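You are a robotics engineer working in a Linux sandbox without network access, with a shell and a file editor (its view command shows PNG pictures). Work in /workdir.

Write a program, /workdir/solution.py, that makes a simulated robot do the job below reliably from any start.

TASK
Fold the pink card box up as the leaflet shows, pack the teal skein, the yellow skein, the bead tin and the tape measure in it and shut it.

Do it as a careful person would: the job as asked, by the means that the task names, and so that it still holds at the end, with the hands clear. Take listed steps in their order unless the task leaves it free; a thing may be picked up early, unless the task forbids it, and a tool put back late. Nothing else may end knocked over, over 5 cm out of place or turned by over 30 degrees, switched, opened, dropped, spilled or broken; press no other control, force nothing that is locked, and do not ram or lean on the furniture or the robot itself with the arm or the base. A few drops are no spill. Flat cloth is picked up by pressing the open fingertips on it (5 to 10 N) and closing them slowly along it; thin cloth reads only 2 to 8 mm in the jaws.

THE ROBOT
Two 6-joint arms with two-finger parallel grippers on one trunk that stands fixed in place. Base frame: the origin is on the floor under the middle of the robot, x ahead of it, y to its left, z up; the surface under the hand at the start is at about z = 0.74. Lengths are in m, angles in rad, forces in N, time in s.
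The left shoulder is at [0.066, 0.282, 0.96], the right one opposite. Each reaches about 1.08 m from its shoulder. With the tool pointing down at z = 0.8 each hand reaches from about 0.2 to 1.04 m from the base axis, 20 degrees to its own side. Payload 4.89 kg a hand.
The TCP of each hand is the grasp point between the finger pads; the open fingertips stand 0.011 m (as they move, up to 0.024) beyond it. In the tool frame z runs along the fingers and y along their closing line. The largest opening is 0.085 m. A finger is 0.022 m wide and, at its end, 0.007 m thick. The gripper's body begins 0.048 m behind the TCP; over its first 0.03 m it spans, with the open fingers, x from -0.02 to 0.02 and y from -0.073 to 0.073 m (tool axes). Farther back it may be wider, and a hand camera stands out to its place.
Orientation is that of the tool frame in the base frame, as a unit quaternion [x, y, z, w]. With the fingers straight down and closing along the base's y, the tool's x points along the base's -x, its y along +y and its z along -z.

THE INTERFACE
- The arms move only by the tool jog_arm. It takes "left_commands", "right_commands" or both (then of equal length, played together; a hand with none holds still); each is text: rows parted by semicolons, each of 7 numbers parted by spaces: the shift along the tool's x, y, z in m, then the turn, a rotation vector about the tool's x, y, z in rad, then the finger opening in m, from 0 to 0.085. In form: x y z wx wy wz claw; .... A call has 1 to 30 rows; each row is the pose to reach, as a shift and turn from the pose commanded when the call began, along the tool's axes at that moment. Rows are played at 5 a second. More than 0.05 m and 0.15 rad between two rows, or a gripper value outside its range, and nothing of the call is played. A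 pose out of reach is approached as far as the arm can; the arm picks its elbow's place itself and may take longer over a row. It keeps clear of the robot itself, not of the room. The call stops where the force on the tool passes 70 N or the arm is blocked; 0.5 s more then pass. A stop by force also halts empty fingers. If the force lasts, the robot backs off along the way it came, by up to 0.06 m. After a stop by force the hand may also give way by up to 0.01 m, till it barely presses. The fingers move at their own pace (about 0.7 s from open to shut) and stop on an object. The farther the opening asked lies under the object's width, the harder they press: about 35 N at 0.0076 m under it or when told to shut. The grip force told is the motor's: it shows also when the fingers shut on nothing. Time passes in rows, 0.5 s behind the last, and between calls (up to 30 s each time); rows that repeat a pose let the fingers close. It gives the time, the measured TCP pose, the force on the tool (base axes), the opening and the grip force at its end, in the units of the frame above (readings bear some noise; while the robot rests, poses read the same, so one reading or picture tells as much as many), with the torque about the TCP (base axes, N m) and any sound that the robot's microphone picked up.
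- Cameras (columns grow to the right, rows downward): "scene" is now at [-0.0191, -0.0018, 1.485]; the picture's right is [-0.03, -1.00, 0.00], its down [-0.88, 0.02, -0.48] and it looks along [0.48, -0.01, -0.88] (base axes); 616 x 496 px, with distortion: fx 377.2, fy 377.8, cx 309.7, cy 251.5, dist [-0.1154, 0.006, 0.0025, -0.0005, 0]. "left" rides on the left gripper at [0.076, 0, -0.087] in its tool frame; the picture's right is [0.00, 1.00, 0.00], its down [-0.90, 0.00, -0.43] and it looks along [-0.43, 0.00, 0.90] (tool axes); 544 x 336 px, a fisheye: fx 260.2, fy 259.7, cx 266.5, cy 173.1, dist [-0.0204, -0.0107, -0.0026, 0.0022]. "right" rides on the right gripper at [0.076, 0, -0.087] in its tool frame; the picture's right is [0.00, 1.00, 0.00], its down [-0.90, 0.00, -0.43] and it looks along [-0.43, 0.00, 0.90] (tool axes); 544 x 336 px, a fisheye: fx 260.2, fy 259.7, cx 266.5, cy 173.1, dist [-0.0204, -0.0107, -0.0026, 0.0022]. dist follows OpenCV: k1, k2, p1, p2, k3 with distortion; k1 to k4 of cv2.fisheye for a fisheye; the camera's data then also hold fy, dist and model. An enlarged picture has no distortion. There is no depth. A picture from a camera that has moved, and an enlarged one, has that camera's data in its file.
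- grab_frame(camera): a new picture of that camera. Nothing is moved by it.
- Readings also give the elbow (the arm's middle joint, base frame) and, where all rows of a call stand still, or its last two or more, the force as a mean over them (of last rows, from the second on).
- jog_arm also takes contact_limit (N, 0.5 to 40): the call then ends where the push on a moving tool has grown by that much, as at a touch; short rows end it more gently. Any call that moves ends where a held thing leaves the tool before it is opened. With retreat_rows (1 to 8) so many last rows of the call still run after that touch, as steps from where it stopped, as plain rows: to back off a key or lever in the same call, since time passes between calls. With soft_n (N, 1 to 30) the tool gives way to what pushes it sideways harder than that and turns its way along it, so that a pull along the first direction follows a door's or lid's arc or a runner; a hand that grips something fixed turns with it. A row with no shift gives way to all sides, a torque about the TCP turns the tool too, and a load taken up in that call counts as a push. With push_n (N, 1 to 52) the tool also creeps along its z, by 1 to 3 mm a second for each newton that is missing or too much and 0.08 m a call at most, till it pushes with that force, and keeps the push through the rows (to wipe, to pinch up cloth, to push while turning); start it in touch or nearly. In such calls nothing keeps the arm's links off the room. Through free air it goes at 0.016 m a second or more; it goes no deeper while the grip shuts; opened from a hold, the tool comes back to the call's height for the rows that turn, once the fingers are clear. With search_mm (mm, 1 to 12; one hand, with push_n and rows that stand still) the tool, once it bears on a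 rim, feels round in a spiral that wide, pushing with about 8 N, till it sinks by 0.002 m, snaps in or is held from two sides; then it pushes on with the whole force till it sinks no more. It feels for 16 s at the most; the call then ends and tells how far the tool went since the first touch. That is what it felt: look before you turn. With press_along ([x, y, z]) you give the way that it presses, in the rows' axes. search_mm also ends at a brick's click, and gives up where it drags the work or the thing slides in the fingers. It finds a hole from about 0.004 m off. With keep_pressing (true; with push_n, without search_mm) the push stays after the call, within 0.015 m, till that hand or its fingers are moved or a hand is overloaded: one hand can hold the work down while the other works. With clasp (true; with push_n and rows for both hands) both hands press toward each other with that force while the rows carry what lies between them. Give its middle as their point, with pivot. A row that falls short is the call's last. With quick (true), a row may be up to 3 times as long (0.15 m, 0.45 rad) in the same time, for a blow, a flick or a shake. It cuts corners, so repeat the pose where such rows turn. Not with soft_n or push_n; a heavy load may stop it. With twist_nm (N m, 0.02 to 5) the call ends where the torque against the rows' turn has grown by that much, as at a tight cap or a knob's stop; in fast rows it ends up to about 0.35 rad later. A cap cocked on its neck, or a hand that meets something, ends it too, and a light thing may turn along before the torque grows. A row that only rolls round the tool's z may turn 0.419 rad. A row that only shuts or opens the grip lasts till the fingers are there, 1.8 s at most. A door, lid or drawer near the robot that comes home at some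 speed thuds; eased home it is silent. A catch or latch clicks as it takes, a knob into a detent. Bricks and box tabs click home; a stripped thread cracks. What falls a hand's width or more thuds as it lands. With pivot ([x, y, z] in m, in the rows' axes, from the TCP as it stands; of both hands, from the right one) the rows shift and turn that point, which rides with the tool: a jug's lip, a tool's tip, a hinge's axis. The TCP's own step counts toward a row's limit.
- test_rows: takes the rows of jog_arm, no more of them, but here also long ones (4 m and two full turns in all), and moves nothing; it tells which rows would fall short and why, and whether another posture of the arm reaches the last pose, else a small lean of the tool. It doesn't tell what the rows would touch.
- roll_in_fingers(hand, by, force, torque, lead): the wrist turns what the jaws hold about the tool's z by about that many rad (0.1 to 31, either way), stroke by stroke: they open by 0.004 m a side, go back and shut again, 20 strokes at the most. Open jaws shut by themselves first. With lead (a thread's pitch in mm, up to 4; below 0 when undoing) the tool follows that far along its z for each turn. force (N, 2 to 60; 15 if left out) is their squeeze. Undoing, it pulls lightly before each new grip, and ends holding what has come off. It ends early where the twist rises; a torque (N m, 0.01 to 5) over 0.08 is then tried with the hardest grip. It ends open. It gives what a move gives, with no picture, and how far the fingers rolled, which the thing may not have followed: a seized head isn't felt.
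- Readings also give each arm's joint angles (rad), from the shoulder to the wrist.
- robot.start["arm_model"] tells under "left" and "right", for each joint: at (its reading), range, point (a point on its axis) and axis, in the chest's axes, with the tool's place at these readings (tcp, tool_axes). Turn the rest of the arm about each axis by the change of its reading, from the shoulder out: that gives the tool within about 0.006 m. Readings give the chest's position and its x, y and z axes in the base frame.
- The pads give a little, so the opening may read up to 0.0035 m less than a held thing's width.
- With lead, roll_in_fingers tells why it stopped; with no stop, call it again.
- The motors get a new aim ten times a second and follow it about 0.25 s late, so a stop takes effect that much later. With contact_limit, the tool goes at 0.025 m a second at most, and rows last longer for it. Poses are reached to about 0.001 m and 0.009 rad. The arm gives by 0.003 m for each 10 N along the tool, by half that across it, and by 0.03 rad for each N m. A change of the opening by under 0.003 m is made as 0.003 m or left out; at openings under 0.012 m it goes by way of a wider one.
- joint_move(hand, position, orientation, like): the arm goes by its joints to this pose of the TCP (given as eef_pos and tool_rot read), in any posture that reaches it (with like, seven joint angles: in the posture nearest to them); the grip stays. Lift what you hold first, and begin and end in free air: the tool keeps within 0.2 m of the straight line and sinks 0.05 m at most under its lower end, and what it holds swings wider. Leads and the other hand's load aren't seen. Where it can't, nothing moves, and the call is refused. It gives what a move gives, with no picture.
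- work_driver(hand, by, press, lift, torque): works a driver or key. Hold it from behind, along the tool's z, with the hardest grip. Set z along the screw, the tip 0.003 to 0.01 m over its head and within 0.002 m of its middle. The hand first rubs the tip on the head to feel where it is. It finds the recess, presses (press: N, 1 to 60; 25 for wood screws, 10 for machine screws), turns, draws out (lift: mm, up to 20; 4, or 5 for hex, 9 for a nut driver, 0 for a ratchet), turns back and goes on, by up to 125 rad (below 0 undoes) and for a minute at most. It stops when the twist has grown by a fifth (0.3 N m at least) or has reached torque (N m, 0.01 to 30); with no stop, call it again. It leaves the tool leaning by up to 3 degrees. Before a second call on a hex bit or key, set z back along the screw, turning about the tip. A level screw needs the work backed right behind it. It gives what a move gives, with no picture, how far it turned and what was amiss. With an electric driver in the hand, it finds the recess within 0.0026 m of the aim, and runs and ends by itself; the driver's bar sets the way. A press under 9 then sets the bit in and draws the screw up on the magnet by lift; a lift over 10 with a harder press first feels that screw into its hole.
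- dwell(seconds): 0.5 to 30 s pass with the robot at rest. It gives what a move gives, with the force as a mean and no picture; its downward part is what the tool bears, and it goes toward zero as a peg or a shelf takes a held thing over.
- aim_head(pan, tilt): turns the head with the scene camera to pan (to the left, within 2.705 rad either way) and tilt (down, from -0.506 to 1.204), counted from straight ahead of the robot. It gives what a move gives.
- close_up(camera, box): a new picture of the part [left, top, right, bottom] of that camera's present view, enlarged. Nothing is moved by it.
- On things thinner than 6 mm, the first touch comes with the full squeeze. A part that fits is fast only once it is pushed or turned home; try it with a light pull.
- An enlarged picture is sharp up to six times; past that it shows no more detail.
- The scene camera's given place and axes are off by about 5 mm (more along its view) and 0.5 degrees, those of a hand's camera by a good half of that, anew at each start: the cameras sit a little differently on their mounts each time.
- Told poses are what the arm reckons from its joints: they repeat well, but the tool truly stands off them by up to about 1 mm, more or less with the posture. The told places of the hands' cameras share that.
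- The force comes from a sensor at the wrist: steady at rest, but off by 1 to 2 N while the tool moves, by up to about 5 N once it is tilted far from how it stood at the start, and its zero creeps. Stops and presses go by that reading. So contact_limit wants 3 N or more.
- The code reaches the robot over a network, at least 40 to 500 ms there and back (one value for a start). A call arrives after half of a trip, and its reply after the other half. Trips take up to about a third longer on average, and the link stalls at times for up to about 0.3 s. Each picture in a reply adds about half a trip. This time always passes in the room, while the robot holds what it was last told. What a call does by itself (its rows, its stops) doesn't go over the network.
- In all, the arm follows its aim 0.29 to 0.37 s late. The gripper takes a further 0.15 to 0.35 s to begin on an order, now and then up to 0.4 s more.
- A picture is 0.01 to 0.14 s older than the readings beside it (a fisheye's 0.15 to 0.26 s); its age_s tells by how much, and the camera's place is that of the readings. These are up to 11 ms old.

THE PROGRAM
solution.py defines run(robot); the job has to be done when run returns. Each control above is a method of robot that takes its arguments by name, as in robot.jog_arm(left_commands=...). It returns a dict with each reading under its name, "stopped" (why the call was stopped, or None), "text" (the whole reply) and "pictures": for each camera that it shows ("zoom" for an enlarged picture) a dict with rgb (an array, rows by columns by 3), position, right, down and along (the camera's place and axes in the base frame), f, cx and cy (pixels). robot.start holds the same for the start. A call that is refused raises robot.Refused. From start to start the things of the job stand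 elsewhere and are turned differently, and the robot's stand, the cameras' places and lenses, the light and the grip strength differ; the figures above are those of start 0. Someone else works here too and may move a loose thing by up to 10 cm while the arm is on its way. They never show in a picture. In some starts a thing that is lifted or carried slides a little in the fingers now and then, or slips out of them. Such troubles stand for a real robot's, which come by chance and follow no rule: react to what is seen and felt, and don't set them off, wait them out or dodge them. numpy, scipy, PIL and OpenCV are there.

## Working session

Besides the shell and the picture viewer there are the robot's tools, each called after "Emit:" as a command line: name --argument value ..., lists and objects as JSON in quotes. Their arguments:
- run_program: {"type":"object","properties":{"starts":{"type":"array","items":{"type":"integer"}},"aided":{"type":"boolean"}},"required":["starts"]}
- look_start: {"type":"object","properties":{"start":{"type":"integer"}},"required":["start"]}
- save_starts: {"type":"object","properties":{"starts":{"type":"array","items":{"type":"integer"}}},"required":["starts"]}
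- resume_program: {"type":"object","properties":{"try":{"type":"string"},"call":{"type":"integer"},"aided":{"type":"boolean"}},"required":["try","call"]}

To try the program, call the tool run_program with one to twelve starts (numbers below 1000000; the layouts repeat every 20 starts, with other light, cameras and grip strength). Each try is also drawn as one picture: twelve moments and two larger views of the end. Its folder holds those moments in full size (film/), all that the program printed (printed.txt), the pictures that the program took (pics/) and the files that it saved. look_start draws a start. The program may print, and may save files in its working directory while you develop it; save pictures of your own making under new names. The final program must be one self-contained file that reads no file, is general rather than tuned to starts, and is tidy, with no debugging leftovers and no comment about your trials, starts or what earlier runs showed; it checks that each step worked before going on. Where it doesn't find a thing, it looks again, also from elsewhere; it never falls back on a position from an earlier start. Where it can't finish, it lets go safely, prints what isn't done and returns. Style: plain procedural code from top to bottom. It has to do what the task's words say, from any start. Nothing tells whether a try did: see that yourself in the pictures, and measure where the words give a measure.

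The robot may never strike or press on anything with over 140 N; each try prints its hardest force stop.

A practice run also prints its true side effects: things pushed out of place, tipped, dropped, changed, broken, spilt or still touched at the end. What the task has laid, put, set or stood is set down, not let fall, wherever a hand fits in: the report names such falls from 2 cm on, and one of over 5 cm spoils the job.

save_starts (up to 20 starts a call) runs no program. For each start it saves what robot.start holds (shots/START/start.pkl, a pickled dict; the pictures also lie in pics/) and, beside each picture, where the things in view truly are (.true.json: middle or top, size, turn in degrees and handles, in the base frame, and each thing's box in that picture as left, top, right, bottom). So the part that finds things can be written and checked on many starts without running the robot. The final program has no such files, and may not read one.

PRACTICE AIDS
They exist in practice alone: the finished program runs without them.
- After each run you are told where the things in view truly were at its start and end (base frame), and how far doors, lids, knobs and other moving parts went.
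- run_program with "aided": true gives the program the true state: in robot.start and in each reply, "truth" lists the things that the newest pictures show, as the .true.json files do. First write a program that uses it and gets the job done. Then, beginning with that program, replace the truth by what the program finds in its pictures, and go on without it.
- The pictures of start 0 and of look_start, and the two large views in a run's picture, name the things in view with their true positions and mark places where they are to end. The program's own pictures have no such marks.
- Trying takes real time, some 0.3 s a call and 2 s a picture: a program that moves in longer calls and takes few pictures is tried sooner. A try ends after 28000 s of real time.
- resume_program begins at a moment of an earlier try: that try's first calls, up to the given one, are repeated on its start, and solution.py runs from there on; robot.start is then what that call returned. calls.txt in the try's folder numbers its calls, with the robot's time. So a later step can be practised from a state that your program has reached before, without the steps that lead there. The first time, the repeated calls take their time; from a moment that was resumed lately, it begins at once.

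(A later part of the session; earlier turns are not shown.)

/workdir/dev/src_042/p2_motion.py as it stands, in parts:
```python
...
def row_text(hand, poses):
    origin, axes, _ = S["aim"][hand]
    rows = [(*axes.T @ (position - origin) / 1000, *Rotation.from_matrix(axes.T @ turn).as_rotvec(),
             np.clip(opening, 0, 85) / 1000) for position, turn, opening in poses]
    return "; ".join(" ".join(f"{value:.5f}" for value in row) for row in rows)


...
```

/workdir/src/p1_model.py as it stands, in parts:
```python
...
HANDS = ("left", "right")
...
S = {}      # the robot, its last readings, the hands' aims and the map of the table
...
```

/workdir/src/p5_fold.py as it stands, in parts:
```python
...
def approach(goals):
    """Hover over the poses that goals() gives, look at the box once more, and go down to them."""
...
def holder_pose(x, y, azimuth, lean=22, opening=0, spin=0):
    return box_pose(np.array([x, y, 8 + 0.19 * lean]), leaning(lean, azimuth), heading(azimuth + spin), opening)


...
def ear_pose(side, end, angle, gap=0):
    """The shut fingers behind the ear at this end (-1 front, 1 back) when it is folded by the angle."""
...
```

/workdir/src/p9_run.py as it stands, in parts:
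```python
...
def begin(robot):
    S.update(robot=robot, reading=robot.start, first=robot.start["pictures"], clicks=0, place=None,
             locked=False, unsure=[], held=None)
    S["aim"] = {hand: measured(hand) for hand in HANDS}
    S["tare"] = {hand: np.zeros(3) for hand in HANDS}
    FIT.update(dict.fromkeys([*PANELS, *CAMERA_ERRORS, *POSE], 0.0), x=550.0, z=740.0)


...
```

Emit:
run_program --starts '[21,22,23,25,26,30,33,36]' --aided true

```text
start 21: the program ran to its end; ended at 797 s after 359 calls; force stops 0; side effects: none; picture: runs/043_start21/film.png
truly, at the start (base frame, m): pink card box middle [0.369, 0.051, 0.741], turned -70.0 degrees; skein middle [0.352, 0.456, 0.757], turned -167.0 degrees; pink card box inside top [0.37, 0.051, 0.743], turned -70.0 degrees; skein middle [0.363, 0.377, 0.757], turned -176.0 degrees; bead tin middle [0.383, -0.306, 0.756], turned -147.0 degrees; tape measure middle [0.346, -0.232, 0.754], turned -125.0 degrees; pink card box right back ear middle [0.485, -0.018, 0.741], turned to 0.0 degrees (shut 90.0, open 0.0); pink card box right lid wing middle [0.56, 0.021, 0.741], turned to 0.0 degrees (shut 90.0, open 0.0); pink card box right side middle [0.406, -0.048, 0.741], turned to -0.0 degrees (shut 90.0, open 0.0); pink card box left lid wing middle [0.494, 0.198, 0.741], turned to 0.0 degrees (shut 90.0, open 0.0); box leaflet middle [0.826, -0.038, 0.873], turned -79.0 degrees; pink card box lid flap middle [0.596, 0.135, 0.741], turned to 0.0 degrees (shut 90.0, open 0.0); pink card box back wall middle [0.449, 0.081, 0.741], turned to -0.0 degrees (shut 90.0, open 0.0); pink card box lid middle [0.525, 0.109, 0.741], turned to -0.0 degrees (shut 90.0, open 0.0); pink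 card box left back ear middle [0.412, 0.179, 0.741], turned to 0.0 degrees (shut 90.0, open 0.0); pink card box right front ear middle [0.324, -0.079, 0.741], turned to -0.0 degrees (shut 90.0, open 0.0)
truly, at the end (base frame, m): pink card box middle [0.373, 0.002, 0.741], turned -91.0 degrees; skein middle [0.381, -0.05, 0.754], turned -177.0 degrees; pink card box inside top [0.375, 0.002, 0.743], turned -91.0 degrees; skein middle [0.382, 0.055, 0.754], turned 176.0 degrees; bead tin middle [0.406, 0.002, 0.753], turned -147.0 degrees; tape measure middle [0.351, 0.0, 0.751], turned -136.0 degrees; notions board middle [0.365, -0.268, 0.743], turned -155.0 degrees; skein board middle [0.358, 0.416, 0.743], turned -172.0 degrees; pink card box left lid wing middle [0.378, 0.078, 0.771], turned to 94.5 degrees (shut 90.0, open 0.0); pink card box left side middle [0.374, 0.084, 0.766], turned to 89.6 degrees (shut 90.0, open 0.0); pink card box right lid wing middle [0.377, -0.074, 0.771], turned to 93.2 degrees (shut 90.0, open 0.0); pink card box right side middle [0.372, -0.079, 0.766], turned to 89.6 degrees (shut 90.0, open 0.0); pink card box left back ear middle [0.432, 0.056, 0.766], turned to 89.4 degrees (shut 90.0, open 0.0); pink card box right back ear middle [0.431, -0.053, 0.766], turned to 89.4 degrees (shut 90.0, open 0.0); pink card box lid middle [0.38, 0.002, 0.788], turned to 93.7 degrees (shut 90.0, open 0.0); pink card box left front ear middle [0.315, 0.055, 0.766], turned to 89.6 degrees (shut 90.0, open 0.0)
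truly, parts that move: pink card box right back ear turns from 90 (shut) to 0 (open) degrees: 0 at the start, -4.4 to 140.3 on the way, 89.4 at the end; pink card box right lid wing turns from 90 (shut) to 0 (open) degrees: 0 at the start, 0 to 160.3 on the way, 93.2 at the end; pink card box right side turns from 90 (shut) to 0 (open) degrees: -0 at the start, -0 to 136.7 on the way, 89.6 at the end; pink card box left lid wing turns from 90 (shut) to 0 (open) degrees: 0 at the start, 0 to 162.5 on the way, 94.5 at the end; pink card box lid flap turns from 90 (shut) to 0 (open) degrees: 0 at the start, 0 to 109 on the way, 86 at the end; pink card box back wall turns from 90 (shut) to 0 (open) degrees: -0 at the start, -1.1 to 90.5 on the way, 87.4 at the end; pink card box lid turns from 90 (shut) to 0 (open) degrees: -0 at the start, -0.1 to 93.7 on the way, 93.7 at the end; pink card box left back ear turns from 90 (shut) to 0 (open) degrees: 0 at the start, -3.8 to 138.8 on the way, 89.4 at the end
[0]0     25 survey (368.2 49.9 -69.6) err(-0.8 -1.1 0.4) z 739.2 edge 200
[1]25 [2]44 [3]75 [4]94 [5]114 [6]133 [7]151     169 ['heard: click, click']
[8]175 [9]205 [10]223 [11]241 [12]259 [13]278 [14]296 [15]314 [16]332

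start 22: the program ran to its end; ended at 855 s after 373 calls; force stops 0; side effects: none; picture: runs/043_start22/film.png
truly, at the start (base frame, m): pink card box middle [0.706, -0.011, 0.741], turned -79.0 degrees; skein middle [0.733, 0.285, 0.757], turned 102.0 degrees; pink card box inside top [0.708, -0.011, 0.743], turned -79.0 degrees; skein middle [0.654, 0.275, 0.757], turned 93.0 degrees; bead tin middle [0.735, -0.301, 0.756], turned -68.0 degrees; tape measure middle [0.655, -0.323, 0.754], turned -46.0 degrees; skein board middle [0.694, 0.28, 0.743], turned 97.0 degrees; notions board middle [0.694, -0.311, 0.743], turned -76.0 degrees; pink card box left side middle [0.686, 0.093, 0.741], turned to -0.0 degrees (shut 90.0, open 0.0); pink card box left back ear middle [0.77, 0.109, 0.741], turned to 0.0 degrees (shut 90.0, open 0.0); pink card box left front ear middle [0.6, 0.077, 0.741], turned to -0.0 degrees (shut 90.0, open 0.0); pink card box left lid wing middle [0.854, 0.114, 0.741], turned to 0.0 degrees (shut 90.0, open 0.0); pink card box back wall middle [0.79, 0.005, 0.741], turned to -0.0 degrees (shut 90.0, open 0.0); pink card box right front ear middle [0.64, -0.131, 0.741], turned to -0.0 degrees (shut 90.0, open 0.0); pink card box lid middle [0.869, 0.02, 0.741], turned to -0.0 degrees (shut 90.0, open 0.0); pink card box front wall middle [0.622, -0.027, 0.741], turned to -0.0 degrees (shut 90.0, open 0.0)
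truly, at the end (base frame, m): pink card box middle [0.564, -0.078, 0.741], turned -91.0 degrees; skein middle [0.574, -0.132, 0.754], turned -176.0 degrees; pink card box inside top [0.566, -0.078, 0.743], turned -91.0 degrees; skein middle [0.574, -0.025, 0.754], turned 177.0 degrees; bead tin middle [0.598, -0.079, 0.753], turned -68.0 degrees; tape measure middle [0.546, -0.081, 0.751], turned -57.0 degrees; pink card box right lid wing middle [0.566, -0.154, 0.769], turned to 92.8 degrees (shut 90.0, open 0.0); pink card box right side middle [0.563, -0.16, 0.766], turned to 89.5 degrees (shut 90.0, open 0.0); pink card box right front ear middle [0.505, -0.13, 0.766], turned to 89.6 degrees (shut 90.0, open 0.0); pink card box wall top middle [0.506, -0.077, 0.79], turned to 82.5 degrees (shut 90.0, open 0.0); pink card box lid middle [0.57, -0.078, 0.787], turned to 92.7 degrees (shut 90.0, open 0.0); pink card box inner wall middle [0.51, -0.077, 0.767], turned to 96.6 degrees (shut 90.0, open 0.0); pink card box front wall middle [0.503, -0.077, 0.766], turned to 89.4 degrees (shut 90.0, open 0.0); pink card box right back ear middle [0.622, -0.134, 0.766], turned to 89.6 degrees (shut 90.0, open 0.0); pink card box lid flap middle [0.513, -0.077, 0.765], turned to 87.5 degrees (shut 90.0, open 0.0); skein board middle [0.694, 0.28, 0.743], turned 97.0 degrees
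truly, parts that move: pink card box left side turns from 90 (shut) to 0 (open) degrees: -0 at the start, -0 to 136.1 on the way, 89.5 at the end; pink card box left back ear turns from 90 (shut) to 0 (open) degrees: 0 at the start, -3.3 to 139.6 on the way, 89.6 at the end; pink card box left front ear turns from 90 (shut) to 0 (open) degrees: -0 at the start, -3.3 to 138.2 on the way, 89.6 at the end; pink card box left lid wing turns from 90 (shut) to 0 (open) degrees: 0 at the start, 0 to 160 on the way, 93.1 at the end; pink card box back wall turns from 90 (shut) to 0 (open) degrees: -0 at the start, -0.7 to 90.5 on the way, 89.9 at the end; pink card box right front ear turns from 90 (shut) to 0 (open) degrees: -0 at the start, -1.4 to 138.6 on the way, 89.6 at the end; pink card box lid turns from 90 (shut) to 0 (open) degrees: -0 at the start, -0 to 92.7 on the way, 92.7 at the end; pink card box front wall turns from 90 (shut) to 0 (open) degrees: -0 at the start, -0 to 90.5 on the way, 89.4 at the end
[0]0     25 survey (705.6 -10.8 -79.2) err(-0.4 0.2 -0.2) z 739.4 edge 500
[1]25 [2]44 [3]75 [4]95 [5]115 [6]134 [7]152     171 ['heard: click, click']
[8]177 [9]207 [10]225 [11]243 [12]273 [13]292 [14]310 [15]328 [16]346

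start 23: the program ran to its end; ended at 818 s after 375 calls; force stops 0; side effects: none; picture: runs/043_start23/film.png
truly, at the start (base frame, m): pink card box middle [0.356, -0.029, 0.741], turned -104.0 degrees; skein middle [0.362, 0.21, 0.757], turned 55.0 degrees; pink card box inside top [0.358, -0.029, 0.743], turned -104.0 degrees; skein middle [0.3, 0.261, 0.757], turned 46.0 degrees; bead tin middle [0.412, -0.267, 0.756], turned 92.0 degrees; tape measure middle [0.494, -0.272, 0.754], turned 114.0 degrees; notions board middle [0.453, -0.271, 0.743], turned 84.0 degrees; pink card box left back ear middle [0.464, 0.053, 0.741], turned to 0.0 degrees (shut 90.0, open 0.0); pink card box left lid wing middle [0.543, 0.022, 0.741], turned to 0.0 degrees (shut 90.0, open 0.0); pink card box right lid wing middle [0.497, -0.161, 0.741], turned to 0.0 degrees (shut 90.0, open 0.0); pink card box left side middle [0.382, 0.074, 0.741], turned to -0.0 degrees (shut 90.0, open 0.0); box leaflet middle [0.805, 0.038, 0.873], turned -80.0 degrees; pink card box right back ear middle [0.413, -0.152, 0.741], turned to 0.0 degrees (shut 90.0, open 0.0); skein board middle [0.331, 0.236, 0.743], turned 50.0 degrees; pink card box lid middle [0.517, -0.069, 0.741], turned to -0.0 degrees (shut 90.0, open 0.0); pink card box back wall middle [0.439, -0.05, 0.741], turned to -0.0 degrees (shut 90.0, open 0.0)
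truly, at the end (base frame, m): pink card box middle [0.397, 0.002, 0.741], turned -89.0 degrees; skein middle [0.406, -0.05, 0.754], turned 1.0 degrees; pink card box inside top [0.399, 0.002, 0.743], turned -89.0 degrees; skein middle [0.406, 0.056, 0.754], turned -3.0 degrees; bead tin middle [0.43, 0.003, 0.753], turned 99.0 degrees; tape measure middle [0.376, 0.005, 0.751], turned 129.0 degrees; notions board middle [0.453, -0.271, 0.743], turned 84.0 degrees; skein board middle [0.331, 0.236, 0.743], turned 50.0 degrees; pink card box left lid wing middle [0.401, 0.078, 0.772], turned to 93.3 degrees (shut 90.0, open 0.0); pink card box right lid wing middle [0.402, -0.074, 0.772], turned to 94.2 degrees (shut 90.0, open 0.0); pink card box left side middle [0.396, 0.084, 0.766], turned to 89.4 degrees (shut 90.0, open 0.0); pink card box right side middle [0.398, -0.08, 0.766], turned to 89.4 degrees (shut 90.0, open 0.0); pink card box left back ear middle [0.455, 0.057, 0.766], turned to 89.4 degrees (shut 90.0, open 0.0); pink card box right back ear middle [0.456, -0.052, 0.766], turned to 89.4 degrees (shut 90.0, open 0.0); pink card box lid middle [0.404, 0.002, 0.79], turned to 92.4 degrees (shut 90.0, open 0.0); pink card box left front ear middle [0.338, 0.054, 0.766], turned to 89.6 degrees (shut 90.0, open 0.0)
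truly, parts that move: pink card box left back ear turns from 90 (shut) to 0 (open) degrees: 0 at the start, -2.2 to 140.6 on the way, 89.4 at the end; pink card box left lid wing turns from 90 (shut) to 0 (open) degrees: 0 at the start, 0 to 160.7 on the way, 93.3 at the end; pink card box right lid wing turns from 90 (shut) to 0 (open) degrees: 0 at the start, 0 to 162 on the way, 94.2 at the end; pink card box left side turns from 90 (shut) to 0 (open) degrees: -0 at the start, -0 to 135.5 on the way, 89.4 at the end; pink card box right back ear turns from 90 (shut) to 0 (open) degrees: 0 at the start, -0.5 to 139.4 on the way, 89.4 at the end; pink card box lid turns from 90 (shut) to 0 (open) degrees: -0 at the start, -0 to 92.4 on the way, 92.4 at the end; pink card box back wall turns from 90 (shut) to 0 (open) degrees: -0 at the start, -0.7 to 90.5 on the way, 87.4 at the end; pink card box right side turns from 90 (shut) to 0 (open) degrees: -0 at the start, -0 to 134.4 on the way, 89.4 at the end
[0]0     25 survey (354.9 -28.2 -104.0) err(-1.1 0.8 0.0) z 739.8 edge 200
[1]25 [2]44 [3]75 [4]95 [5]115 [6]134 [7]152     173 ['heard: click, click']
[8]179 [9]209 [10]227 [11]245 [12]275 [13]294 [14]312 [15]330 [16]348

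start 25: the program ran to its end; ended at 980 s after 385 calls; force stops 0; side effects: none; picture: runs/043_start25/film.png
truly, at the start (base frame, m): pink card box middle [0.438, 0.074, 0.741], turned 114.0 degrees; skein middle [0.569, 0.364, 0.757], turned -165.0 degrees; pink card box inside top [0.437, 0.073, 0.743], turned 114.0 degrees; skein middle [0.584, 0.285, 0.757], turned -174.0 degrees; bead tin middle [0.425, -0.298, 0.756], turned 159.0 degrees; tape measure middle [0.463, -0.225, 0.754], turned -179.0 degrees; skein board middle [0.576, 0.324, 0.743], turned -170.0 degrees; pink card box right front ear middle [0.475, 0.206, 0.741], turned to -0.0 degrees (shut 90.0, open 0.0); pink card box inner wall middle [0.566, 0.131, 0.741], turned to 0.0 degrees (shut 90.0, open 0.0); pink card box wall top middle [0.542, 0.12, 0.741], turned to 0.0 degrees (shut 90.0, open 0.0); pink card box front wall middle [0.517, 0.108, 0.741], turned to -0.0 degrees (shut 90.0, open 0.0); pink card box left side middle [0.481, -0.023, 0.741], turned to -0.0 degrees (shut 90.0, open 0.0); notions board middle [0.446, -0.262, 0.743], turned 151.0 degrees; pink card box right side middle [0.395, 0.17, 0.741], turned to 0.0 degrees (shut 90.0, open 0.0); pink card box left front ear middle [0.561, 0.013, 0.741], turned to -0.0 degrees (shut 90.0, open 0.0); pink card box left back ear middle [0.403, -0.057, 0.741], turned to 0.0 degrees (shut 90.0, open 0.0)
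truly, at the end (base frame, m): pink card box middle [0.442, 0.002, 0.741], turned -91.0 degrees; skein middle [0.449, -0.051, 0.754], turned -178.0 degrees; pink card box inside top [0.444, 0.002, 0.743], turned -91.0 degrees; skein middle [0.452, 0.053, 0.754], turned 177.0 degrees; bead tin middle [0.474, 0.001, 0.753], turned 159.0 degrees; tape measure middle [0.42, 0.003, 0.751], turned 143.0 degrees; notions board middle [0.446, -0.262, 0.743], turned 151.0 degrees; skein board middle [0.576, 0.324, 0.743], turned -170.0 degrees; pink card box left lid wing middle [0.447, 0.078, 0.771], turned to 93.8 degrees (shut 90.0, open 0.0); pink card box left side middle [0.443, 0.084, 0.766], turned to 89.6 degrees (shut 90.0, open 0.0); pink card box right lid wing middle [0.446, -0.074, 0.771], turned to 93.5 degrees (shut 90.0, open 0.0); pink card box right side middle [0.441, -0.08, 0.766], turned to 89.6 degrees (shut 90.0, open 0.0); pink card box left back ear middle [0.501, 0.056, 0.766], turned to 89.4 degrees (shut 90.0, open 0.0); pink card box right back ear middle [0.5, -0.053, 0.766], turned to 89.4 degrees (shut 90.0, open 0.0); pink card box left front ear middle [0.384, 0.055, 0.766], turned to 89.6 degrees (shut 90.0, open 0.0); pink card box right front ear middle [0.383, -0.05, 0.766], turned to 89.6 degrees (shut 90.0, open 0.0)
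truly, parts that move: pink card box right front ear turns from 90 (shut) to 0 (open) degrees: -0 at the start, -0.6 to 139.9 on the way, 89.6 at the end; pink card box inner wall turns from 90 (shut) to 0 (open) degrees: 0 at the start, 0 to 141.8 on the way, 97.3 at the end; pink card box wall top turns from 90 (shut) to 0 (open) degrees: 0 at the start, -1.2 to 84.5 on the way, 81.8 at the end; pink card box front wall turns from 90 (shut) to 0 (open) degrees: -0 at the start, -0 to 92.6 on the way, 89.5 at the end; pink card box left side turns from 90 (shut) to 0 (open) degrees: -0 at the start, -0 to 136.3 on the way, 89.6 at the end; pink card box right side turns from 90 (shut) to 0 (open) degrees: 0 at the start, 0 to 134.5 on the way, 89.6 at the end; pink card box left front ear turns from 90 (shut) to 0 (open) degrees: -0 at the start, -3.7 to 139.2 on the way, 89.6 at the end; pink card box left back ear turns from 90 (shut) to 0 (open) degrees: 0 at the start, -3.6 to 139.5 on the way, 89.4 at the end
[0]0     25 survey (437.8 73.5 113.8) err(-0.2 -0.5 -0.2) z 739.4 edge 300
[1]25 [2]44 [3]78 [4]98 [5]118 [6]137 [7]155 While locking the front wall: the tabs did not click into their slots
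While locking the front wall: the left hand did not reach its place
    196 ['heard: click, click']
[8]202 [9]232 [10]250 [11]268 [12]286 [13]304 [14]322 [15]340 [16]358

start 26: the program ran to its end; ended at 740 s after 347 calls; force stops 0; side effects: none; picture: runs/043_start26/film.png
truly, at the start (base frame, m): pink card box middle [0.526, 0.064, 0.741], turned -97.0 degrees; skein middle [0.577, 0.389, 0.757], turned -176.0 degrees; pink card box inside top [0.528, 0.064, 0.743], turned -97.0 degrees; skein middle [0.576, 0.309, 0.757], turned 175.0 degrees; bead tin middle [0.589, -0.173, 0.756], turned -42.0 degrees; tape measure middle [0.527, -0.229, 0.754], turned -20.0 degrees; notions board middle [0.557, -0.2, 0.743], turned -50.0 degrees; pink card box right back ear middle [0.598, -0.051, 0.741], turned to 0.0 degrees (shut 90.0, open 0.0); pink card box right lid wing middle [0.682, -0.05, 0.741], turned to 0.0 degrees (shut 90.0, open 0.0); pink card box right side middle [0.513, -0.04, 0.741], turned to -0.0 degrees (shut 90.0, open 0.0); skein board middle [0.577, 0.349, 0.743], turned 179.0 degrees; pink card box lid middle [0.691, 0.044, 0.741], turned to -0.0 degrees (shut 90.0, open 0.0); pink card box back wall middle [0.611, 0.054, 0.741], turned to -0.0 degrees (shut 90.0, open 0.0); pink card box lid flap middle [0.766, 0.035, 0.741], turned to 0.0 degrees (shut 90.0, open 0.0); pink card box right front ear middle [0.426, -0.03, 0.741], turned to -0.0 degrees (shut 90.0, open 0.0); box leaflet middle [0.915, 0.048, 0.873], turned -81.0 degrees
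truly, at the end (base frame, m): pink card box middle [0.483, 0.028, 0.741], turned -89.0 degrees; skein middle [0.493, -0.024, 0.754], turned -177.0 degrees; pink card box inside top [0.485, 0.028, 0.743], turned -89.0 degrees; skein middle [0.491, 0.08, 0.754], turned 180.0 degrees; bead tin middle [0.515, 0.029, 0.753], turned -48.0 degrees; skein board middle [0.577, 0.349, 0.743], turned 179.0 degrees; notions board middle [0.557, -0.2, 0.743], turned -50.0 degrees; pink card box left side middle [0.482, 0.109, 0.766], turned to 89.6 degrees (shut 90.0, open 0.0); pink card box left lid wing middle [0.485, 0.104, 0.769], turned to 94.2 degrees (shut 90.0, open 0.0); pink card box left front ear middle [0.424, 0.079, 0.766], turned to 89.6 degrees (shut 90.0, open 0.0); pink card box left back ear middle [0.54, 0.083, 0.766], turned to 89.6 degrees (shut 90.0, open 0.0); pink card box lid middle [0.488, 0.028, 0.786], turned to 93.3 degrees (shut 90.0, open 0.0); pink card box wall top middle [0.424, 0.027, 0.79], turned to 80.3 degrees (shut 90.0, open 0.0); pink card box right side middle [0.484, -0.054, 0.766], turned to 89.6 degrees (shut 90.0, open 0.0); pink card box right lid wing middle [0.487, -0.048, 0.769], turned to 93.1 degrees (shut 90.0, open 0.0); pink card box inner wall middle [0.428, 0.027, 0.767], turned to 98.7 degrees (shut 90.0, open 0.0)
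truly, parts that move: pink card box right back ear turns from 90 (shut) to 0 (open) degrees: 0 at the start, -1 to 139 on the way, 89.6 at the end; pink card box right lid wing turns from 90 (shut) to 0 (open) degrees: 0 at the start, 0 to 160.4 on the way, 93.1 at the end; pink card box right side turns from 90 (shut) to 0 (open) degrees: -0 at the start, -0 to 134.7 on the way, 89.6 at the end; pink card box lid turns from 90 (shut) to 0 (open) degrees: -0 at the start, -0 to 93.3 on the way, 93.3 at the end; pink card box back wall turns from 90 (shut) to 0 (open) degrees: -0 at the start, -0.7 to 90.5 on the way, 89.8 at the end; pink card box lid flap turns from 90 (shut) to 0 (open) degrees: 0 at the start, 0 to 106.6 on the way, 86.8 at the end; pink card box right front ear turns from 90 (shut) to 0 (open) degrees: -0 at the start, -1 to 137.2 on the way, 89.6 at the end; pink card box left front ear turns from 90 (shut) to 0 (open) degrees: -0 at the start, -4.3 to 138.4 on the way, 89.6 at the end
[0]0     25 survey (525.8 64.8 -96.9) err(-0.2 0.8 0.1) z 739.7 edge 300
[1]25 [2]44 [3]63 [4]83 [5]103 [6]122 [7]140     158 ['heard: click, click']
[8]164 [9]194 [10]212 [11]230 [12]248 [13]266 [14]284 [15]302 [16]320

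start 30: the program ran to its end; ended at 876 s after 375 calls; force stops 0; side effects: none; picture: runs/043_start30/film.png
truly, at the start (base frame, m): pink card box middle [0.696, 0.009, 0.741], turned -83.0 degrees; skein middle [0.803, 0.32, 0.757], turned 126.0 degrees; pink card box inside top [0.698, 0.009, 0.743], turned -83.0 degrees; skein middle [0.735, 0.278, 0.757], turned 117.0 degrees; bead tin middle [0.621, -0.368, 0.756], turned 146.0 degrees; tape measure middle [0.675, -0.305, 0.754], turned 168.0 degrees; skein board middle [0.769, 0.299, 0.743], turned 121.0 degrees; pink card box left side middle [0.683, 0.114, 0.741], turned to -0.0 degrees (shut 90.0, open 0.0); pink card box left back ear middle [0.767, 0.124, 0.741], turned to 0.0 degrees (shut 90.0, open 0.0); pink card box left front ear middle [0.596, 0.103, 0.741], turned to -0.0 degrees (shut 90.0, open 0.0); pink card box left lid wing middle [0.852, 0.124, 0.741], turned to 0.0 degrees (shut 90.0, open 0.0); notions board middle [0.649, -0.337, 0.743], turned 138.0 degrees; pink card box right front ear middle [0.622, -0.106, 0.741], turned to -0.0 degrees (shut 90.0, open 0.0); pink card box back wall middle [0.781, 0.02, 0.741], turned to -0.0 degrees (shut 90.0, open 0.0); pink card box front wall middle [0.611, -0.001, 0.741], turned to -0.0 degrees (shut 90.0, open 0.0); pink card box lid middle [0.861, 0.03, 0.741], turned to -0.0 degrees (shut 90.0, open 0.0)
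truly, at the end (base frame, m): pink card box middle [0.568, -0.089, 0.741], turned -90.0 degrees; skein middle [0.577, -0.141, 0.754], turned -178.0 degrees; pink card box inside top [0.57, -0.088, 0.743], turned -90.0 degrees; skein middle [0.575, -0.037, 0.754], turned 177.0 degrees; tape measure middle [0.545, -0.087, 0.751], turned 138.0 degrees; pink card box right lid wing middle [0.571, -0.165, 0.769], turned to 92.4 degrees (shut 90.0, open 0.0); pink card box right front ear middle [0.51, -0.141, 0.766], turned to 89.6 degrees (shut 90.0, open 0.0); pink card box right side middle [0.568, -0.17, 0.766], turned to 89.4 degrees (shut 90.0, open 0.0); pink card box wall top middle [0.509, -0.089, 0.79], turned to 82.5 degrees (shut 90.0, open 0.0); pink card box lid middle [0.573, -0.088, 0.787], turned to 92.5 degrees (shut 90.0, open 0.0); pink card box inner wall middle [0.513, -0.089, 0.767], turned to 96.6 degrees (shut 90.0, open 0.0); pink card box front wall middle [0.506, -0.089, 0.766], turned to 89.4 degrees (shut 90.0, open 0.0); pink card box lid flap middle [0.517, -0.089, 0.765], turned to 87.7 degrees (shut 90.0, open 0.0); pink card box right back ear middle [0.626, -0.143, 0.766], turned to 89.6 degrees (shut 90.0, open 0.0); notions board middle [0.649, -0.337, 0.743], turned 138.0 degrees; pink card box left front ear middle [0.509, -0.036, 0.766], turned to 89.6 degrees (shut 90.0, open 0.0)
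truly, parts that move: pink card box left side turns from 90 (shut) to 0 (open) degrees: -0 at the start, -0 to 135.6 on the way, 89.5 at the end; pink card box left back ear turns from 90 (shut) to 0 (open) degrees: 0 at the start, -2.4 to 139.4 on the way, 89.6 at the end; pink card box left front ear turns from 90 (shut) to 0 (open) degrees: -0 at the start, -2.4 to 138.3 on the way, 89.6 at the end; pink card box left lid wing turns from 90 (shut) to 0 (open) degrees: 0 at the start, 0 to 160.6 on the way, 93.5 at the end; pink card box right front ear turns from 90 (shut) to 0 (open) degrees: -0 at the start, -0.8 to 138.2 on the way, 89.6 at the end; pink card box back wall turns from 90 (shut) to 0 (open) degrees: -0 at the start, -0.4 to 90.5 on the way, 90 at the end; pink card box front wall turns from 90 (shut) to 0 (open) degrees: -0 at the start, -0 to 90.6 on the way, 89.4 at the end; pink card box lid turns from 90 (shut) to 0 (open) degrees: -0 at the start, -0.2 to 92.5 on the way, 92.5 at the end
[0]0     25 survey (695.5 8.4 -83.0) err(-0.5 -0.6 0.0) z 739.7 edge 500
[1]25 [2]44 [3]75 [4]95 [5]115 [6]134 [7]152     170 ['heard: click, click']
[8]176 [9]206 [10]224 [11]242 [12]272 [13]290 [14]312 [15]330 [16]348

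start 33: the program ran to its end; ended at 820 s after 362 calls; force stops 0; side effects: none; picture: runs/043_start33/film.png
truly, at the start (base frame, m): pink card box middle [0.472, -0.077, 0.741], turned -76.0 degrees; skein middle [0.484, 0.245, 0.757], turned -173.0 degrees; pink card box inside top [0.473, -0.077, 0.743], turned -76.0 degrees; skein middle [0.488, 0.166, 0.757], turned 178.0 degrees; bead tin middle [0.431, -0.34, 0.756], turned -41.0 degrees; tape measure middle [0.371, -0.396, 0.754], turned -19.0 degrees; notions board middle [0.4, -0.368, 0.743], turned -49.0 degrees; pink card box right front ear middle [0.414, -0.201, 0.741], turned to -0.0 degrees (shut 90.0, open 0.0); pink card box right side middle [0.498, -0.179, 0.741], turned to -0.0 degrees (shut 90.0, open 0.0); pink card box right back ear middle [0.581, -0.158, 0.741], turned to 0.0 degrees (shut 90.0, open 0.0); pink card box left back ear middle [0.528, 0.046, 0.741], turned to 0.0 degrees (shut 90.0, open 0.0); pink card box left lid wing middle [0.612, 0.057, 0.741], turned to 0.0 degrees (shut 90.0, open 0.0); pink card box left side middle [0.445, 0.025, 0.741], turned to -0.0 degrees (shut 90.0, open 0.0); skein board middle [0.486, 0.206, 0.743], turned -178.0 degrees; pink card box back wall middle [0.555, -0.056, 0.741], turned to -0.0 degrees (shut 90.0, open 0.0); pink card box front wall middle [0.389, -0.099, 0.741], turned to -0.0 degrees (shut 90.0, open 0.0)
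truly, at the end (base frame, m): pink card box middle [0.459, -0.079, 0.741], turned -91.0 degrees; skein middle [0.466, -0.132, 0.754], turned 179.0 degrees; pink card box inside top [0.461, -0.079, 0.743], turned -91.0 degrees; skein middle [0.469, -0.027, 0.754], turned 177.0 degrees; bead tin middle [0.493, -0.08, 0.753], turned -39.0 degrees; tape measure middle [0.443, -0.077, 0.751], turned 45.0 degrees; pink card box right lid wing middle [0.462, -0.155, 0.769], turned to 93.3 degrees (shut 90.0, open 0.0); pink card box right side middle [0.457, -0.16, 0.766], turned to 89.6 degrees (shut 90.0, open 0.0); skein board middle [0.486, 0.206, 0.743], turned -178.0 degrees; notions board middle [0.4, -0.368, 0.743], turned -49.0 degrees; pink card box right back ear middle [0.516, -0.135, 0.766], turned to 89.5 degrees (shut 90.0, open 0.0); pink card box right front ear middle [0.4, -0.13, 0.766], turned to 89.6 degrees (shut 90.0, open 0.0); pink card box lid middle [0.465, -0.079, 0.786], turned to 94.3 degrees (shut 90.0, open 0.0); pink card box wall top middle [0.401, -0.077, 0.79], turned to 82.3 degrees (shut 90.0, open 0.0); pink card box back wall middle [0.521, -0.08, 0.766], turned to 88.8 degrees (shut 90.0, open 0.0); pink card box inner wall middle [0.405, -0.078, 0.767], turned to 96.7 degrees (shut 90.0, open 0.0)
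truly, parts that move: pink card box right front ear turns from 90 (shut) to 0 (open) degrees: -0 at the start, -1.4 to 138.6 on the way, 89.6 at the end; pink card box right side turns from 90 (shut) to 0 (open) degrees: -0 at the start, -0 to 135 on the way, 89.6 at the end; pink card box right back ear turns from 90 (shut) to 0 (open) degrees: 0 at the start, -1.4 to 140.5 on the way, 89.5 at the end; pink card box left back ear turns from 90 (shut) to 0 (open) degrees: 0 at the start, -4.1 to 139.3 on the way, 89.5 at the end; pink card box left lid wing turns from 90 (shut) to 0 (open) degrees: 0 at the start, 0 to 169.8 on the way, 101.1 at the end; pink card box left side turns from 90 (shut) to 0 (open) degrees: -0 at the start, -0 to 136.5 on the way, 89.6 at the end; pink card box back wall turns from 90 (shut) to 0 (open) degrees: -0 at the start, -0.6 to 90.5 on the way, 88.8 at the end; pink card box front wall turns from 90 (shut) to 0 (open) degrees: -0 at the start, -0 to 91.7 on the way, 89.4 at the end
[0]0     25 survey (471.7 -77.5 -75.6) err(-0.3 -0.5 0.4) z 739.7 edge 250
[1]25 [2]44 [3]75 [4]95 [5]115 [6]134 [7]152     170 ['heard: click, click']
[8]176 [9]208 [10]226 [11]244 [12]262 [13]281 [14]299 [15]317 [16]335

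start 36: the program ran to its end; ended at 374 s after 134 calls; force stops 0; side effects: none; picture: runs/043_start36/film.png
truly, at the start (base frame, m): pink card box middle [0.465, -0.08, 0.741], turned -20.0 degrees; skein middle [0.416, 0.299, 0.757], turned 171.0 degrees; pink card box inside top [0.466, -0.078, 0.743], turned -20.0 degrees; skein middle [0.397, 0.221, 0.757], turned 162.0 degrees; bead tin middle [0.481, -0.402, 0.756], turned -61.0 degrees; tape measure middle [0.405, -0.433, 0.754], turned -39.0 degrees; pink card box lid flap middle [0.546, 0.148, 0.741], turned to 0.0 degrees (shut 90.0, open 0.0); pink card box lid middle [0.521, 0.077, 0.741], turned to -0.0 degrees (shut 90.0, open 0.0); pink card box right lid wing middle [0.611, 0.048, 0.741], turned to 0.0 degrees (shut 90.0, open 0.0); pink card box left lid wing middle [0.433, 0.111, 0.741], turned to 0.0 degrees (shut 90.0, open 0.0); notions board middle [0.442, -0.417, 0.743], turned -69.0 degrees; pink card box back wall middle [0.494, 0.001, 0.741], turned to -0.0 degrees (shut 90.0, open 0.0); pink card box right back ear middle [0.593, -0.035, 0.741], turned to 0.0 degrees (shut 90.0, open 0.0); skein board middle [0.406, 0.26, 0.743], turned 166.0 degrees; pink card box right front ear middle [0.535, -0.198, 0.741], turned to -0.0 degrees (shut 90.0, open 0.0); pink card box left back ear middle [0.394, 0.036, 0.741], turned to 0.0 degrees (shut 90.0, open 0.0)
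truly, at the end (base frame, m): pink card box middle [0.421, -0.108, 0.742], turned -90.0 degrees; skein middle [0.416, 0.299, 0.757], turned 171.0 degrees; pink card box inside top [0.423, -0.108, 0.743], turned -90.0 degrees; skein middle [0.397, 0.221, 0.757], turned 162.0 degrees; bead tin middle [0.481, -0.402, 0.756], turned -61.0 degrees; tape measure middle [0.405, -0.433, 0.754], turned -39.0 degrees; pink card box right back ear middle [0.507, -0.194, 0.765], turned to -1.2 degrees (shut 90.0, open 0.0); pink card box right side middle [0.422, -0.194, 0.765], turned to 78.8 degrees (shut 90.0, open 0.0); skein board middle [0.406, 0.26, 0.743], turned 166.0 degrees; pink card box right front ear middle [0.334, -0.195, 0.765], turned to -1.1 degrees (shut 90.0, open 0.0); notions board middle [0.442, -0.417, 0.743], turned -69.0 degrees; pink card box right lid wing middle [0.591, -0.201, 0.742], turned to 0.1 degrees (shut 90.0, open 0.0); pink card box back wall middle [0.507, -0.107, 0.742], turned to 0.0 degrees (shut 90.0, open 0.0); pink card box left back ear middle [0.483, -0.046, 0.771], turned to 81.0 degrees (shut 90.0, open 0.0); pink card box lid middle [0.587, -0.107, 0.742], turned to -0.0 degrees (shut 90.0, open 0.0); pink card box front wall middle [0.335, -0.108, 0.742], turned to 0.0 degrees (shut 90.0, open 0.0)
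truly, parts that move: pink card box lid flap turns from 90 (shut) to 0 (open) degrees: 0 at the start, 0 to 0 on the way, -0 at the end; pink card box lid turns from 90 (shut) to 0 (open) degrees: -0 at the start, -0 to 0.1 on the way, -0 at the end; pink card box right lid wing turns from 90 (shut) to 0 (open) degrees: 0 at the start, 0 to 0.1 on the way, 0.1 at the end; pink card box left lid wing turns from 90 (shut) to 0 (open) degrees: 0 at the start, 0 to 0 on the way, 0 at the end; pink card box back wall turns from 90 (shut) to 0 (open) degrees: -0 at the start, -0.1 to 0.1 on the way, 0 at the end; pink card box right back ear turns from 90 (shut) to 0 (open) degrees: 0 at the start, -3 to 0.2 on the way, -1.2 at the end; pink card box right front ear turns from 90 (shut) to 0 (open) degrees: -0 at the start, -3 to 0.1 on the way, -1.1 at the end; pink card box left back ear turns from 90 (shut) to 0 (open) degrees: 0 at the start, -3.8 to 139.5 on the way, 81 at the end
[0]0     25 survey (465.3 -80.0 -19.6) err(0.3 -0.0 0.4) z 739.5 edge 200
[1]25 [2]45 [3]77 [4]97 While folding in the right ears: the left hand did not reach its place
While folding in the right ears: the left hand did not reach its place
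While folding in the right ears: the left hand did not reach its place
While folding in the right ears: the left hand did not reach its place
Not done: folding in the right ears; creasing the inner wall; folding up the front wall; locking the front wall; creasing the left wing; creasing the right wing; creasing the flap; folding up the back wall; packing the teal skein; packing the yellow skein; packing the bead tin; packing the tape measure; shutting the lid
```

```bash
cd /workdir; dev/tr 043_start36 96 112 170; echo; dev/tr 043_start25 155 198 170; sed -n '98,101p' runs/043_start36/calls.txt | cut -c1-300
```

```text
97 look(0) (420 -107 -89) err(-0 0 0) ls 76/76 lfe 80/80 lbe 80/81 rs 78/79
98 approach l(-30 0 82) F(0 0 -1) w30|r(120 -95 81) F(1 -0 0) w0 g191  
101 look(0) (421 -107 -89) err(-0 0 0) ls 76/76 lfe 81/80 lbe 79/81 rs 77/79
102 approach l(-29 -0 58) F(0 0 -1) w30|r(121 -96 61) F(1 0 -0) w0 g192  
103 let_go l(-42 0 87) F(0 0 -1) w42|r(124 -103 90) F(1 -0 0) w12 g208  
104 park -|r(182 48 320) F(0 -0 0) w50 g490  
105 park -|r(182 48 320) F(0 -0 0) w50 g490  
107 look(0) (421 -107 -89) err(0 0 0) ls 75/76 lfe 81/80 lbe 79/81 rs 77/79
108 approach l(-30 -0 81) F(-0 0 -1) w30|r(121 -94 81) F(1 0 0) w0 g191  
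111 look(0) (420 -107 -89) err(-0 0 0) ls 76/76 lfe 81/80 lbe 79/81 rs 77/79
112 approach l(-30 0 58) F(0 1 -0) w30|r(120 -96 62) F(1 -0 0) w0 g192  

155 look(0) (507 12 270) err(0 -0 0) front 50/51 inner 84/75 ls 75/75 lfe 79/80 lbe 82/81 rs 72/74 rfe 81/81 rbe 82/82
156 approach l(0 33 104) F(0 0 -0) w0|r(-0 -82 105) F(0 -1 0) w85 g136  
159 look(0) (507 13 269) err(0 0 -0) front 50/51 inner 80/75 ls 75/75 lfe 79/80 lbe 82/81 rs 73/74 rfe 81/81 rbe 82/82
160 approach l(0 32 13) F(1 0 -0) w0|r(0 -82 56) F(0 -1 0) w85 g138  
161 hold_down l(0 32 7) F(-3 -7 33) w0|r(0 -83 55) F(-0 0 -0) w85 g140  
162 hold_down l(0 32 7) F(-1 -1 33) w0|r(0 -83 55) F(-0 -0 -0) w85 g140  
163 lock_front_wall l(0 32 7) F(-0 -1 33) w0|r(-0 -34 67) F(1 -3 -1) w85 g98  
164 lock_front_wall l(0 32 7) F(-1 0 33) w0|r(-1 -42 50) F(7 6 48) w38 g79  
165 lock_front_wall l(0 32 7) F(-1 0 33) w0|r(-0 -43 48) F(7 13 57) w36 g75  
166 lock_front_wall l(0 32 7) F(-1 -0 34) w0|r(0 -59 56) F(0 1 -0) w85 g117  
167 let_go l(-1 44 21) F(-0 -0 -0) w12|r(-0 -79 76) F(0 0 -0) w85 g149  
168 park l(-1 43 94) F(0 -1 -0) w12|r(-0 -79 106) F(0 0 -0) w85 g143  
169 park l(-277 -41 307) F(0 -0 -0) w51|- g490  
170 park l(-277 -41 307) F(0 0 -0) w51|- g490  
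171 let_go l(-277 -41 340) F(-1 0 0) w63|r(302 -37 352) F(-0 1 -2) w63 g490  
172 park -|- g490  
173 park -|- g490  
175 look(0) (511 9 -90) err(1 -1 -0) front 51/52 inner 72/83 ls 78/79 lfe 78/80 lbe 82/81 rs 77/78 rfe 81/81 rbe 83/82
176 approach l(1 33 111) F(-0 -0 -0) w0|r(-0 -83 112) F(0 0 -0) w83 g136  
177 approach l(1 33 111) F(-1 -0 -0) w0|r(-0 -83 112) F(0 0 -0) w83 g137  
180 look(0) (510 9 -90) err(-0 -1 -0) front 53/52 inner 75/83 ls 78/79 lfe 78/80 lbe 81/81 rs 78/78 rfe 81/81 rbe 82/82
181 approach l(-0 33 13) F(-0 0 -0) w0|r(-0 -82 55) F(-0 -0 -0) w83 g139  
182 hold_down l(-0 33 7) F(-3 -7 32) w0|r(-0 -82 55) F(0 0 -0) w83 g141  
183 hold_down l(-0 33 7) F(-0 -0 30) w0|r(-0 -82 55) F(0 0 -0) w83 g140  
184 lock_front_wall l(-0 33 7) F(2 -0 32) w0|r(-0 -32 67) F(0 -3 -2) w84 g98  
185 lock_front_wall l(-0 33 8) F(-0 -2 6) w0|r(-0 -47 36) F(0 -0 -0) w30 g84 row 28 (right hand): the held thing left the tool; the comm 
186 lock_front_wall l(-0 34 7) F(-0 -0 34) w0|r(-1 -50 28) F(1 3 16) w24 g80  
187 lock_front_wall l(-1 30 84) F(-0 -0 0) w0|r(0 -52 20) F(1 2 0) w23 g55  
188 lock_front_wall l(-58 -57 66) F(-2 0 0) w0|r(-0 -53 19) F(-0 1 -1) w20 g72  
189 lock_front_wall l(-58 -55 60) F(-1 0 4) w0|r(0 -52 19) F(0 1 -0) w20 g78 row 7 (right hand): the held thing left the tool; the comma 
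190 lock_front_wall l(-58 -55 58) F(-0 -0 35) w0|r(0 -54 19) F(-0 1 -1) w19 g79  
191 lock_front_wall l(-58 -55 57) F(-0 -0 35) w0|r(0 -54 19) F(-0 0 -1) w19 g79  
192 lock_front_wall l(-58 -57 59) F(-1 2 3) w0|r(0 -53 19) F(0 1 -0) w20 g78  
193 lock_front_wall l(-58 -57 59) F(-1 2 1) w0|r(-0 -59 14) F(0 0 -2) w9 g74 row 12 (right hand): the held thing left the tool; the comm 
194 lock_front_wall l(-57 -58 60) F(-2 2 0) w0|r(0 -58 14) F(0 0 -2) w9 g74  
195 lock_front_wall l(-57 -57 58) F(-1 -2 33) w0|r(0 -58 13) F(-0 3 -1) w9 g75  
196 lock_front_wall l(-57 -56 57) F(1 -2 51) w0|r(-0 -58 13) F(-0 3 -1) w10 g76  ['heard: click, click']
197 lock_front_wall l(-117 -57 74) F(-1 1 -0) w0|r(0 -58 14) F(0 1 -2) w10 g108  
198 lock_front_wall l(-117 -58 74) F(-1 1 -0) w0|r(0 -58 14) F(0 1 -2) w30 g109  
98 277.6 s jog_arm
99 278.1 s close_up
100 278.9 s close_up
101 279.6 s close_up
```

```bash
cd /workdir && for d in runs/043*; do echo -n "$d: "; grep -E "^[0-9]+ look" $d/trace.txt | awk '$1<160' | python3 -c "
import sys,re
o=[]
for l in sys.stdin:
    s=' '.join(re.findall(r'(?:ls|rs|inner) \d+/(\d+)',l))
    if not o or o[-1]!=s: o.append(s)
print(' | '.join(o))"; grep lock_front $d/trace.txt | python3 -c "
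import sys,re
print('    lock maxF', [max(round(float(z)) for z in re.findall(r'F\(\S+ \S+ (\S+)\) w(?:[1-9]\d*)',l) or [0]) for l in sys.stdin][:5])"; done; grep -E "^[0-9]+ fold:" runs/043_start25/trace.txt | head -12 | cut -c1-150
```

```text
runs/043_start21:  | 79 | 79 79 | 75 79 | 75 76 | 82 75 76 | 75 74 75
    lock maxF [0, 2, 25, 14, 3]
runs/043_start22:  | 78 | 76 | 78 76 | 75 76 | 75 74 | 81 75 74 | 74 74 74
    lock maxF [0, 1, 1, 7, 4]
runs/043_start23:  | 77 | 78 77 | 74 77 | 74 74 | 81 74 74 | 74 74 73
    lock maxF [0, 3, 2, 26, 18]
runs/043_start25:  | 79 | 78 78 | 76 78 | 76 75 | 82 76 75 | 75 75 74
    lock maxF [-2, 49, 58, -1, -2]
runs/043_start26:  | 79 | 79 78 | 75 78 | 75 74 | 80 75 74 | 73 74 73
    lock maxF [0, 1, 12, 4, 4]
runs/043_start30:  | 78 | 77 | 78 77 | 74 77 | 74 74 | 79 74 74 | 72 74 74
    lock maxF [0, 2, 19, 11, -1]
runs/043_start33:  | 78 | 75 | 79 75 | 75 75 | 82 75 75 | 74 75 74
    lock maxF [1, 17, 16, 3, 2]
runs/043_start36:  | 79 | 79 79 | 76 79
    lock maxF []
37 fold:778 l(30.0 -0.4 6.8) F(3.0 1.2 35.0) w32 | r(-66.8 0.2 25.3) F(-4.3 -0.5 4.5) w40 g103  
38 fold:779 l(30.0 -0.4 6.8) F(2.7 1.1 35.1) w32 | r(-66.5 0.2 25.0) F(-3.6 -0.4 4.2) w40 g103  
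39 fold:781 l(30.0 -0.5 6.8) F(2.7 1.1 35.0) w32 | r(-128.5 1.0 32.3) F(-0.4 -0.1 -0.4) w40 g166  
71 fold:778 l(-30.9 0.3 6.7) F(-2.5 -1.9 30.8) w31 | r(66.5 0.5 25.8) F(2.2 0.5 3.1) w40 g102  
72 fold:779 l(-30.9 0.3 6.7) F(-2.5 -1.8 30.8) w31 | r(66.4 0.4 25.7) F(2.4 0.7 2.9) w40 g102  
73 fold:781 l(-30.9 0.3 6.7) F(-2.3 -1.6 30.8) w31 | r(128.2 -0.3 32.0) F(-0.3 -0.3 -0.6) w40 g164  
130 fold:778 l(-10.3 17.5 6.9) F(-0.8 2.6 30.6) w32 | r(-1.3 -93.8 20.1) F(0.5 -3.4 1.7) w36 g106  
131 fold:779 l(-10.3 17.5 6.9) F(-0.7 2.6 30.6) w32 | r(-1.2 -93.5 19.9) F(0.1 -2.8 1.7) w36 g106  
132 fold:781 l(-10.3 17.5 6.9) F(-0.6 2.6 30.5) w32 | r(-0.3 -156.2 34.6) F(0.9 -0.1 -0.3) w36 g169  
149 fold:778 l(-0.1 35.0 7.5) F(-0.1 4.1 29.5) w0 | r(-0.3 -72.1 36.9) F(0.3 -5.1 -0.6) w36 g126  
150 fold:779 l(-0.1 35.0 7.5) F(-0.3 4.2 29.5) w0 | r(-0.3 -71.8 36.9) F(0.2 -4.1 -0.5) w36 g126  
151 fold:781 l(-0.2 34.9 7.5) F(-0.1 4.0 29.6) w0 | r(0.3 -127.0 22.3) F(-0.6 -0.4 -1.5) w36 g178  
```

```bash
cd /workdir && cat > dev/probe.py <<'E'
def run(robot):
    begin(robot)
    g={'left':holder_pose(-30,0,180,22,30),'right':ear_pose(1,-1,0,gap=25)}
    try: approach(lambda: g)
    except Failed as e: print(e)
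    print(S['reading']['text'][:1500])
    for h in HANDS:
        r=robot.test_rows(**{h+'_commands':row_text(h,[g[h]])}); print(h,r['text'][:600])
E
dev/mk from=043_start36:4 probe
```

```text
resume runs/043_start36 call 97
```

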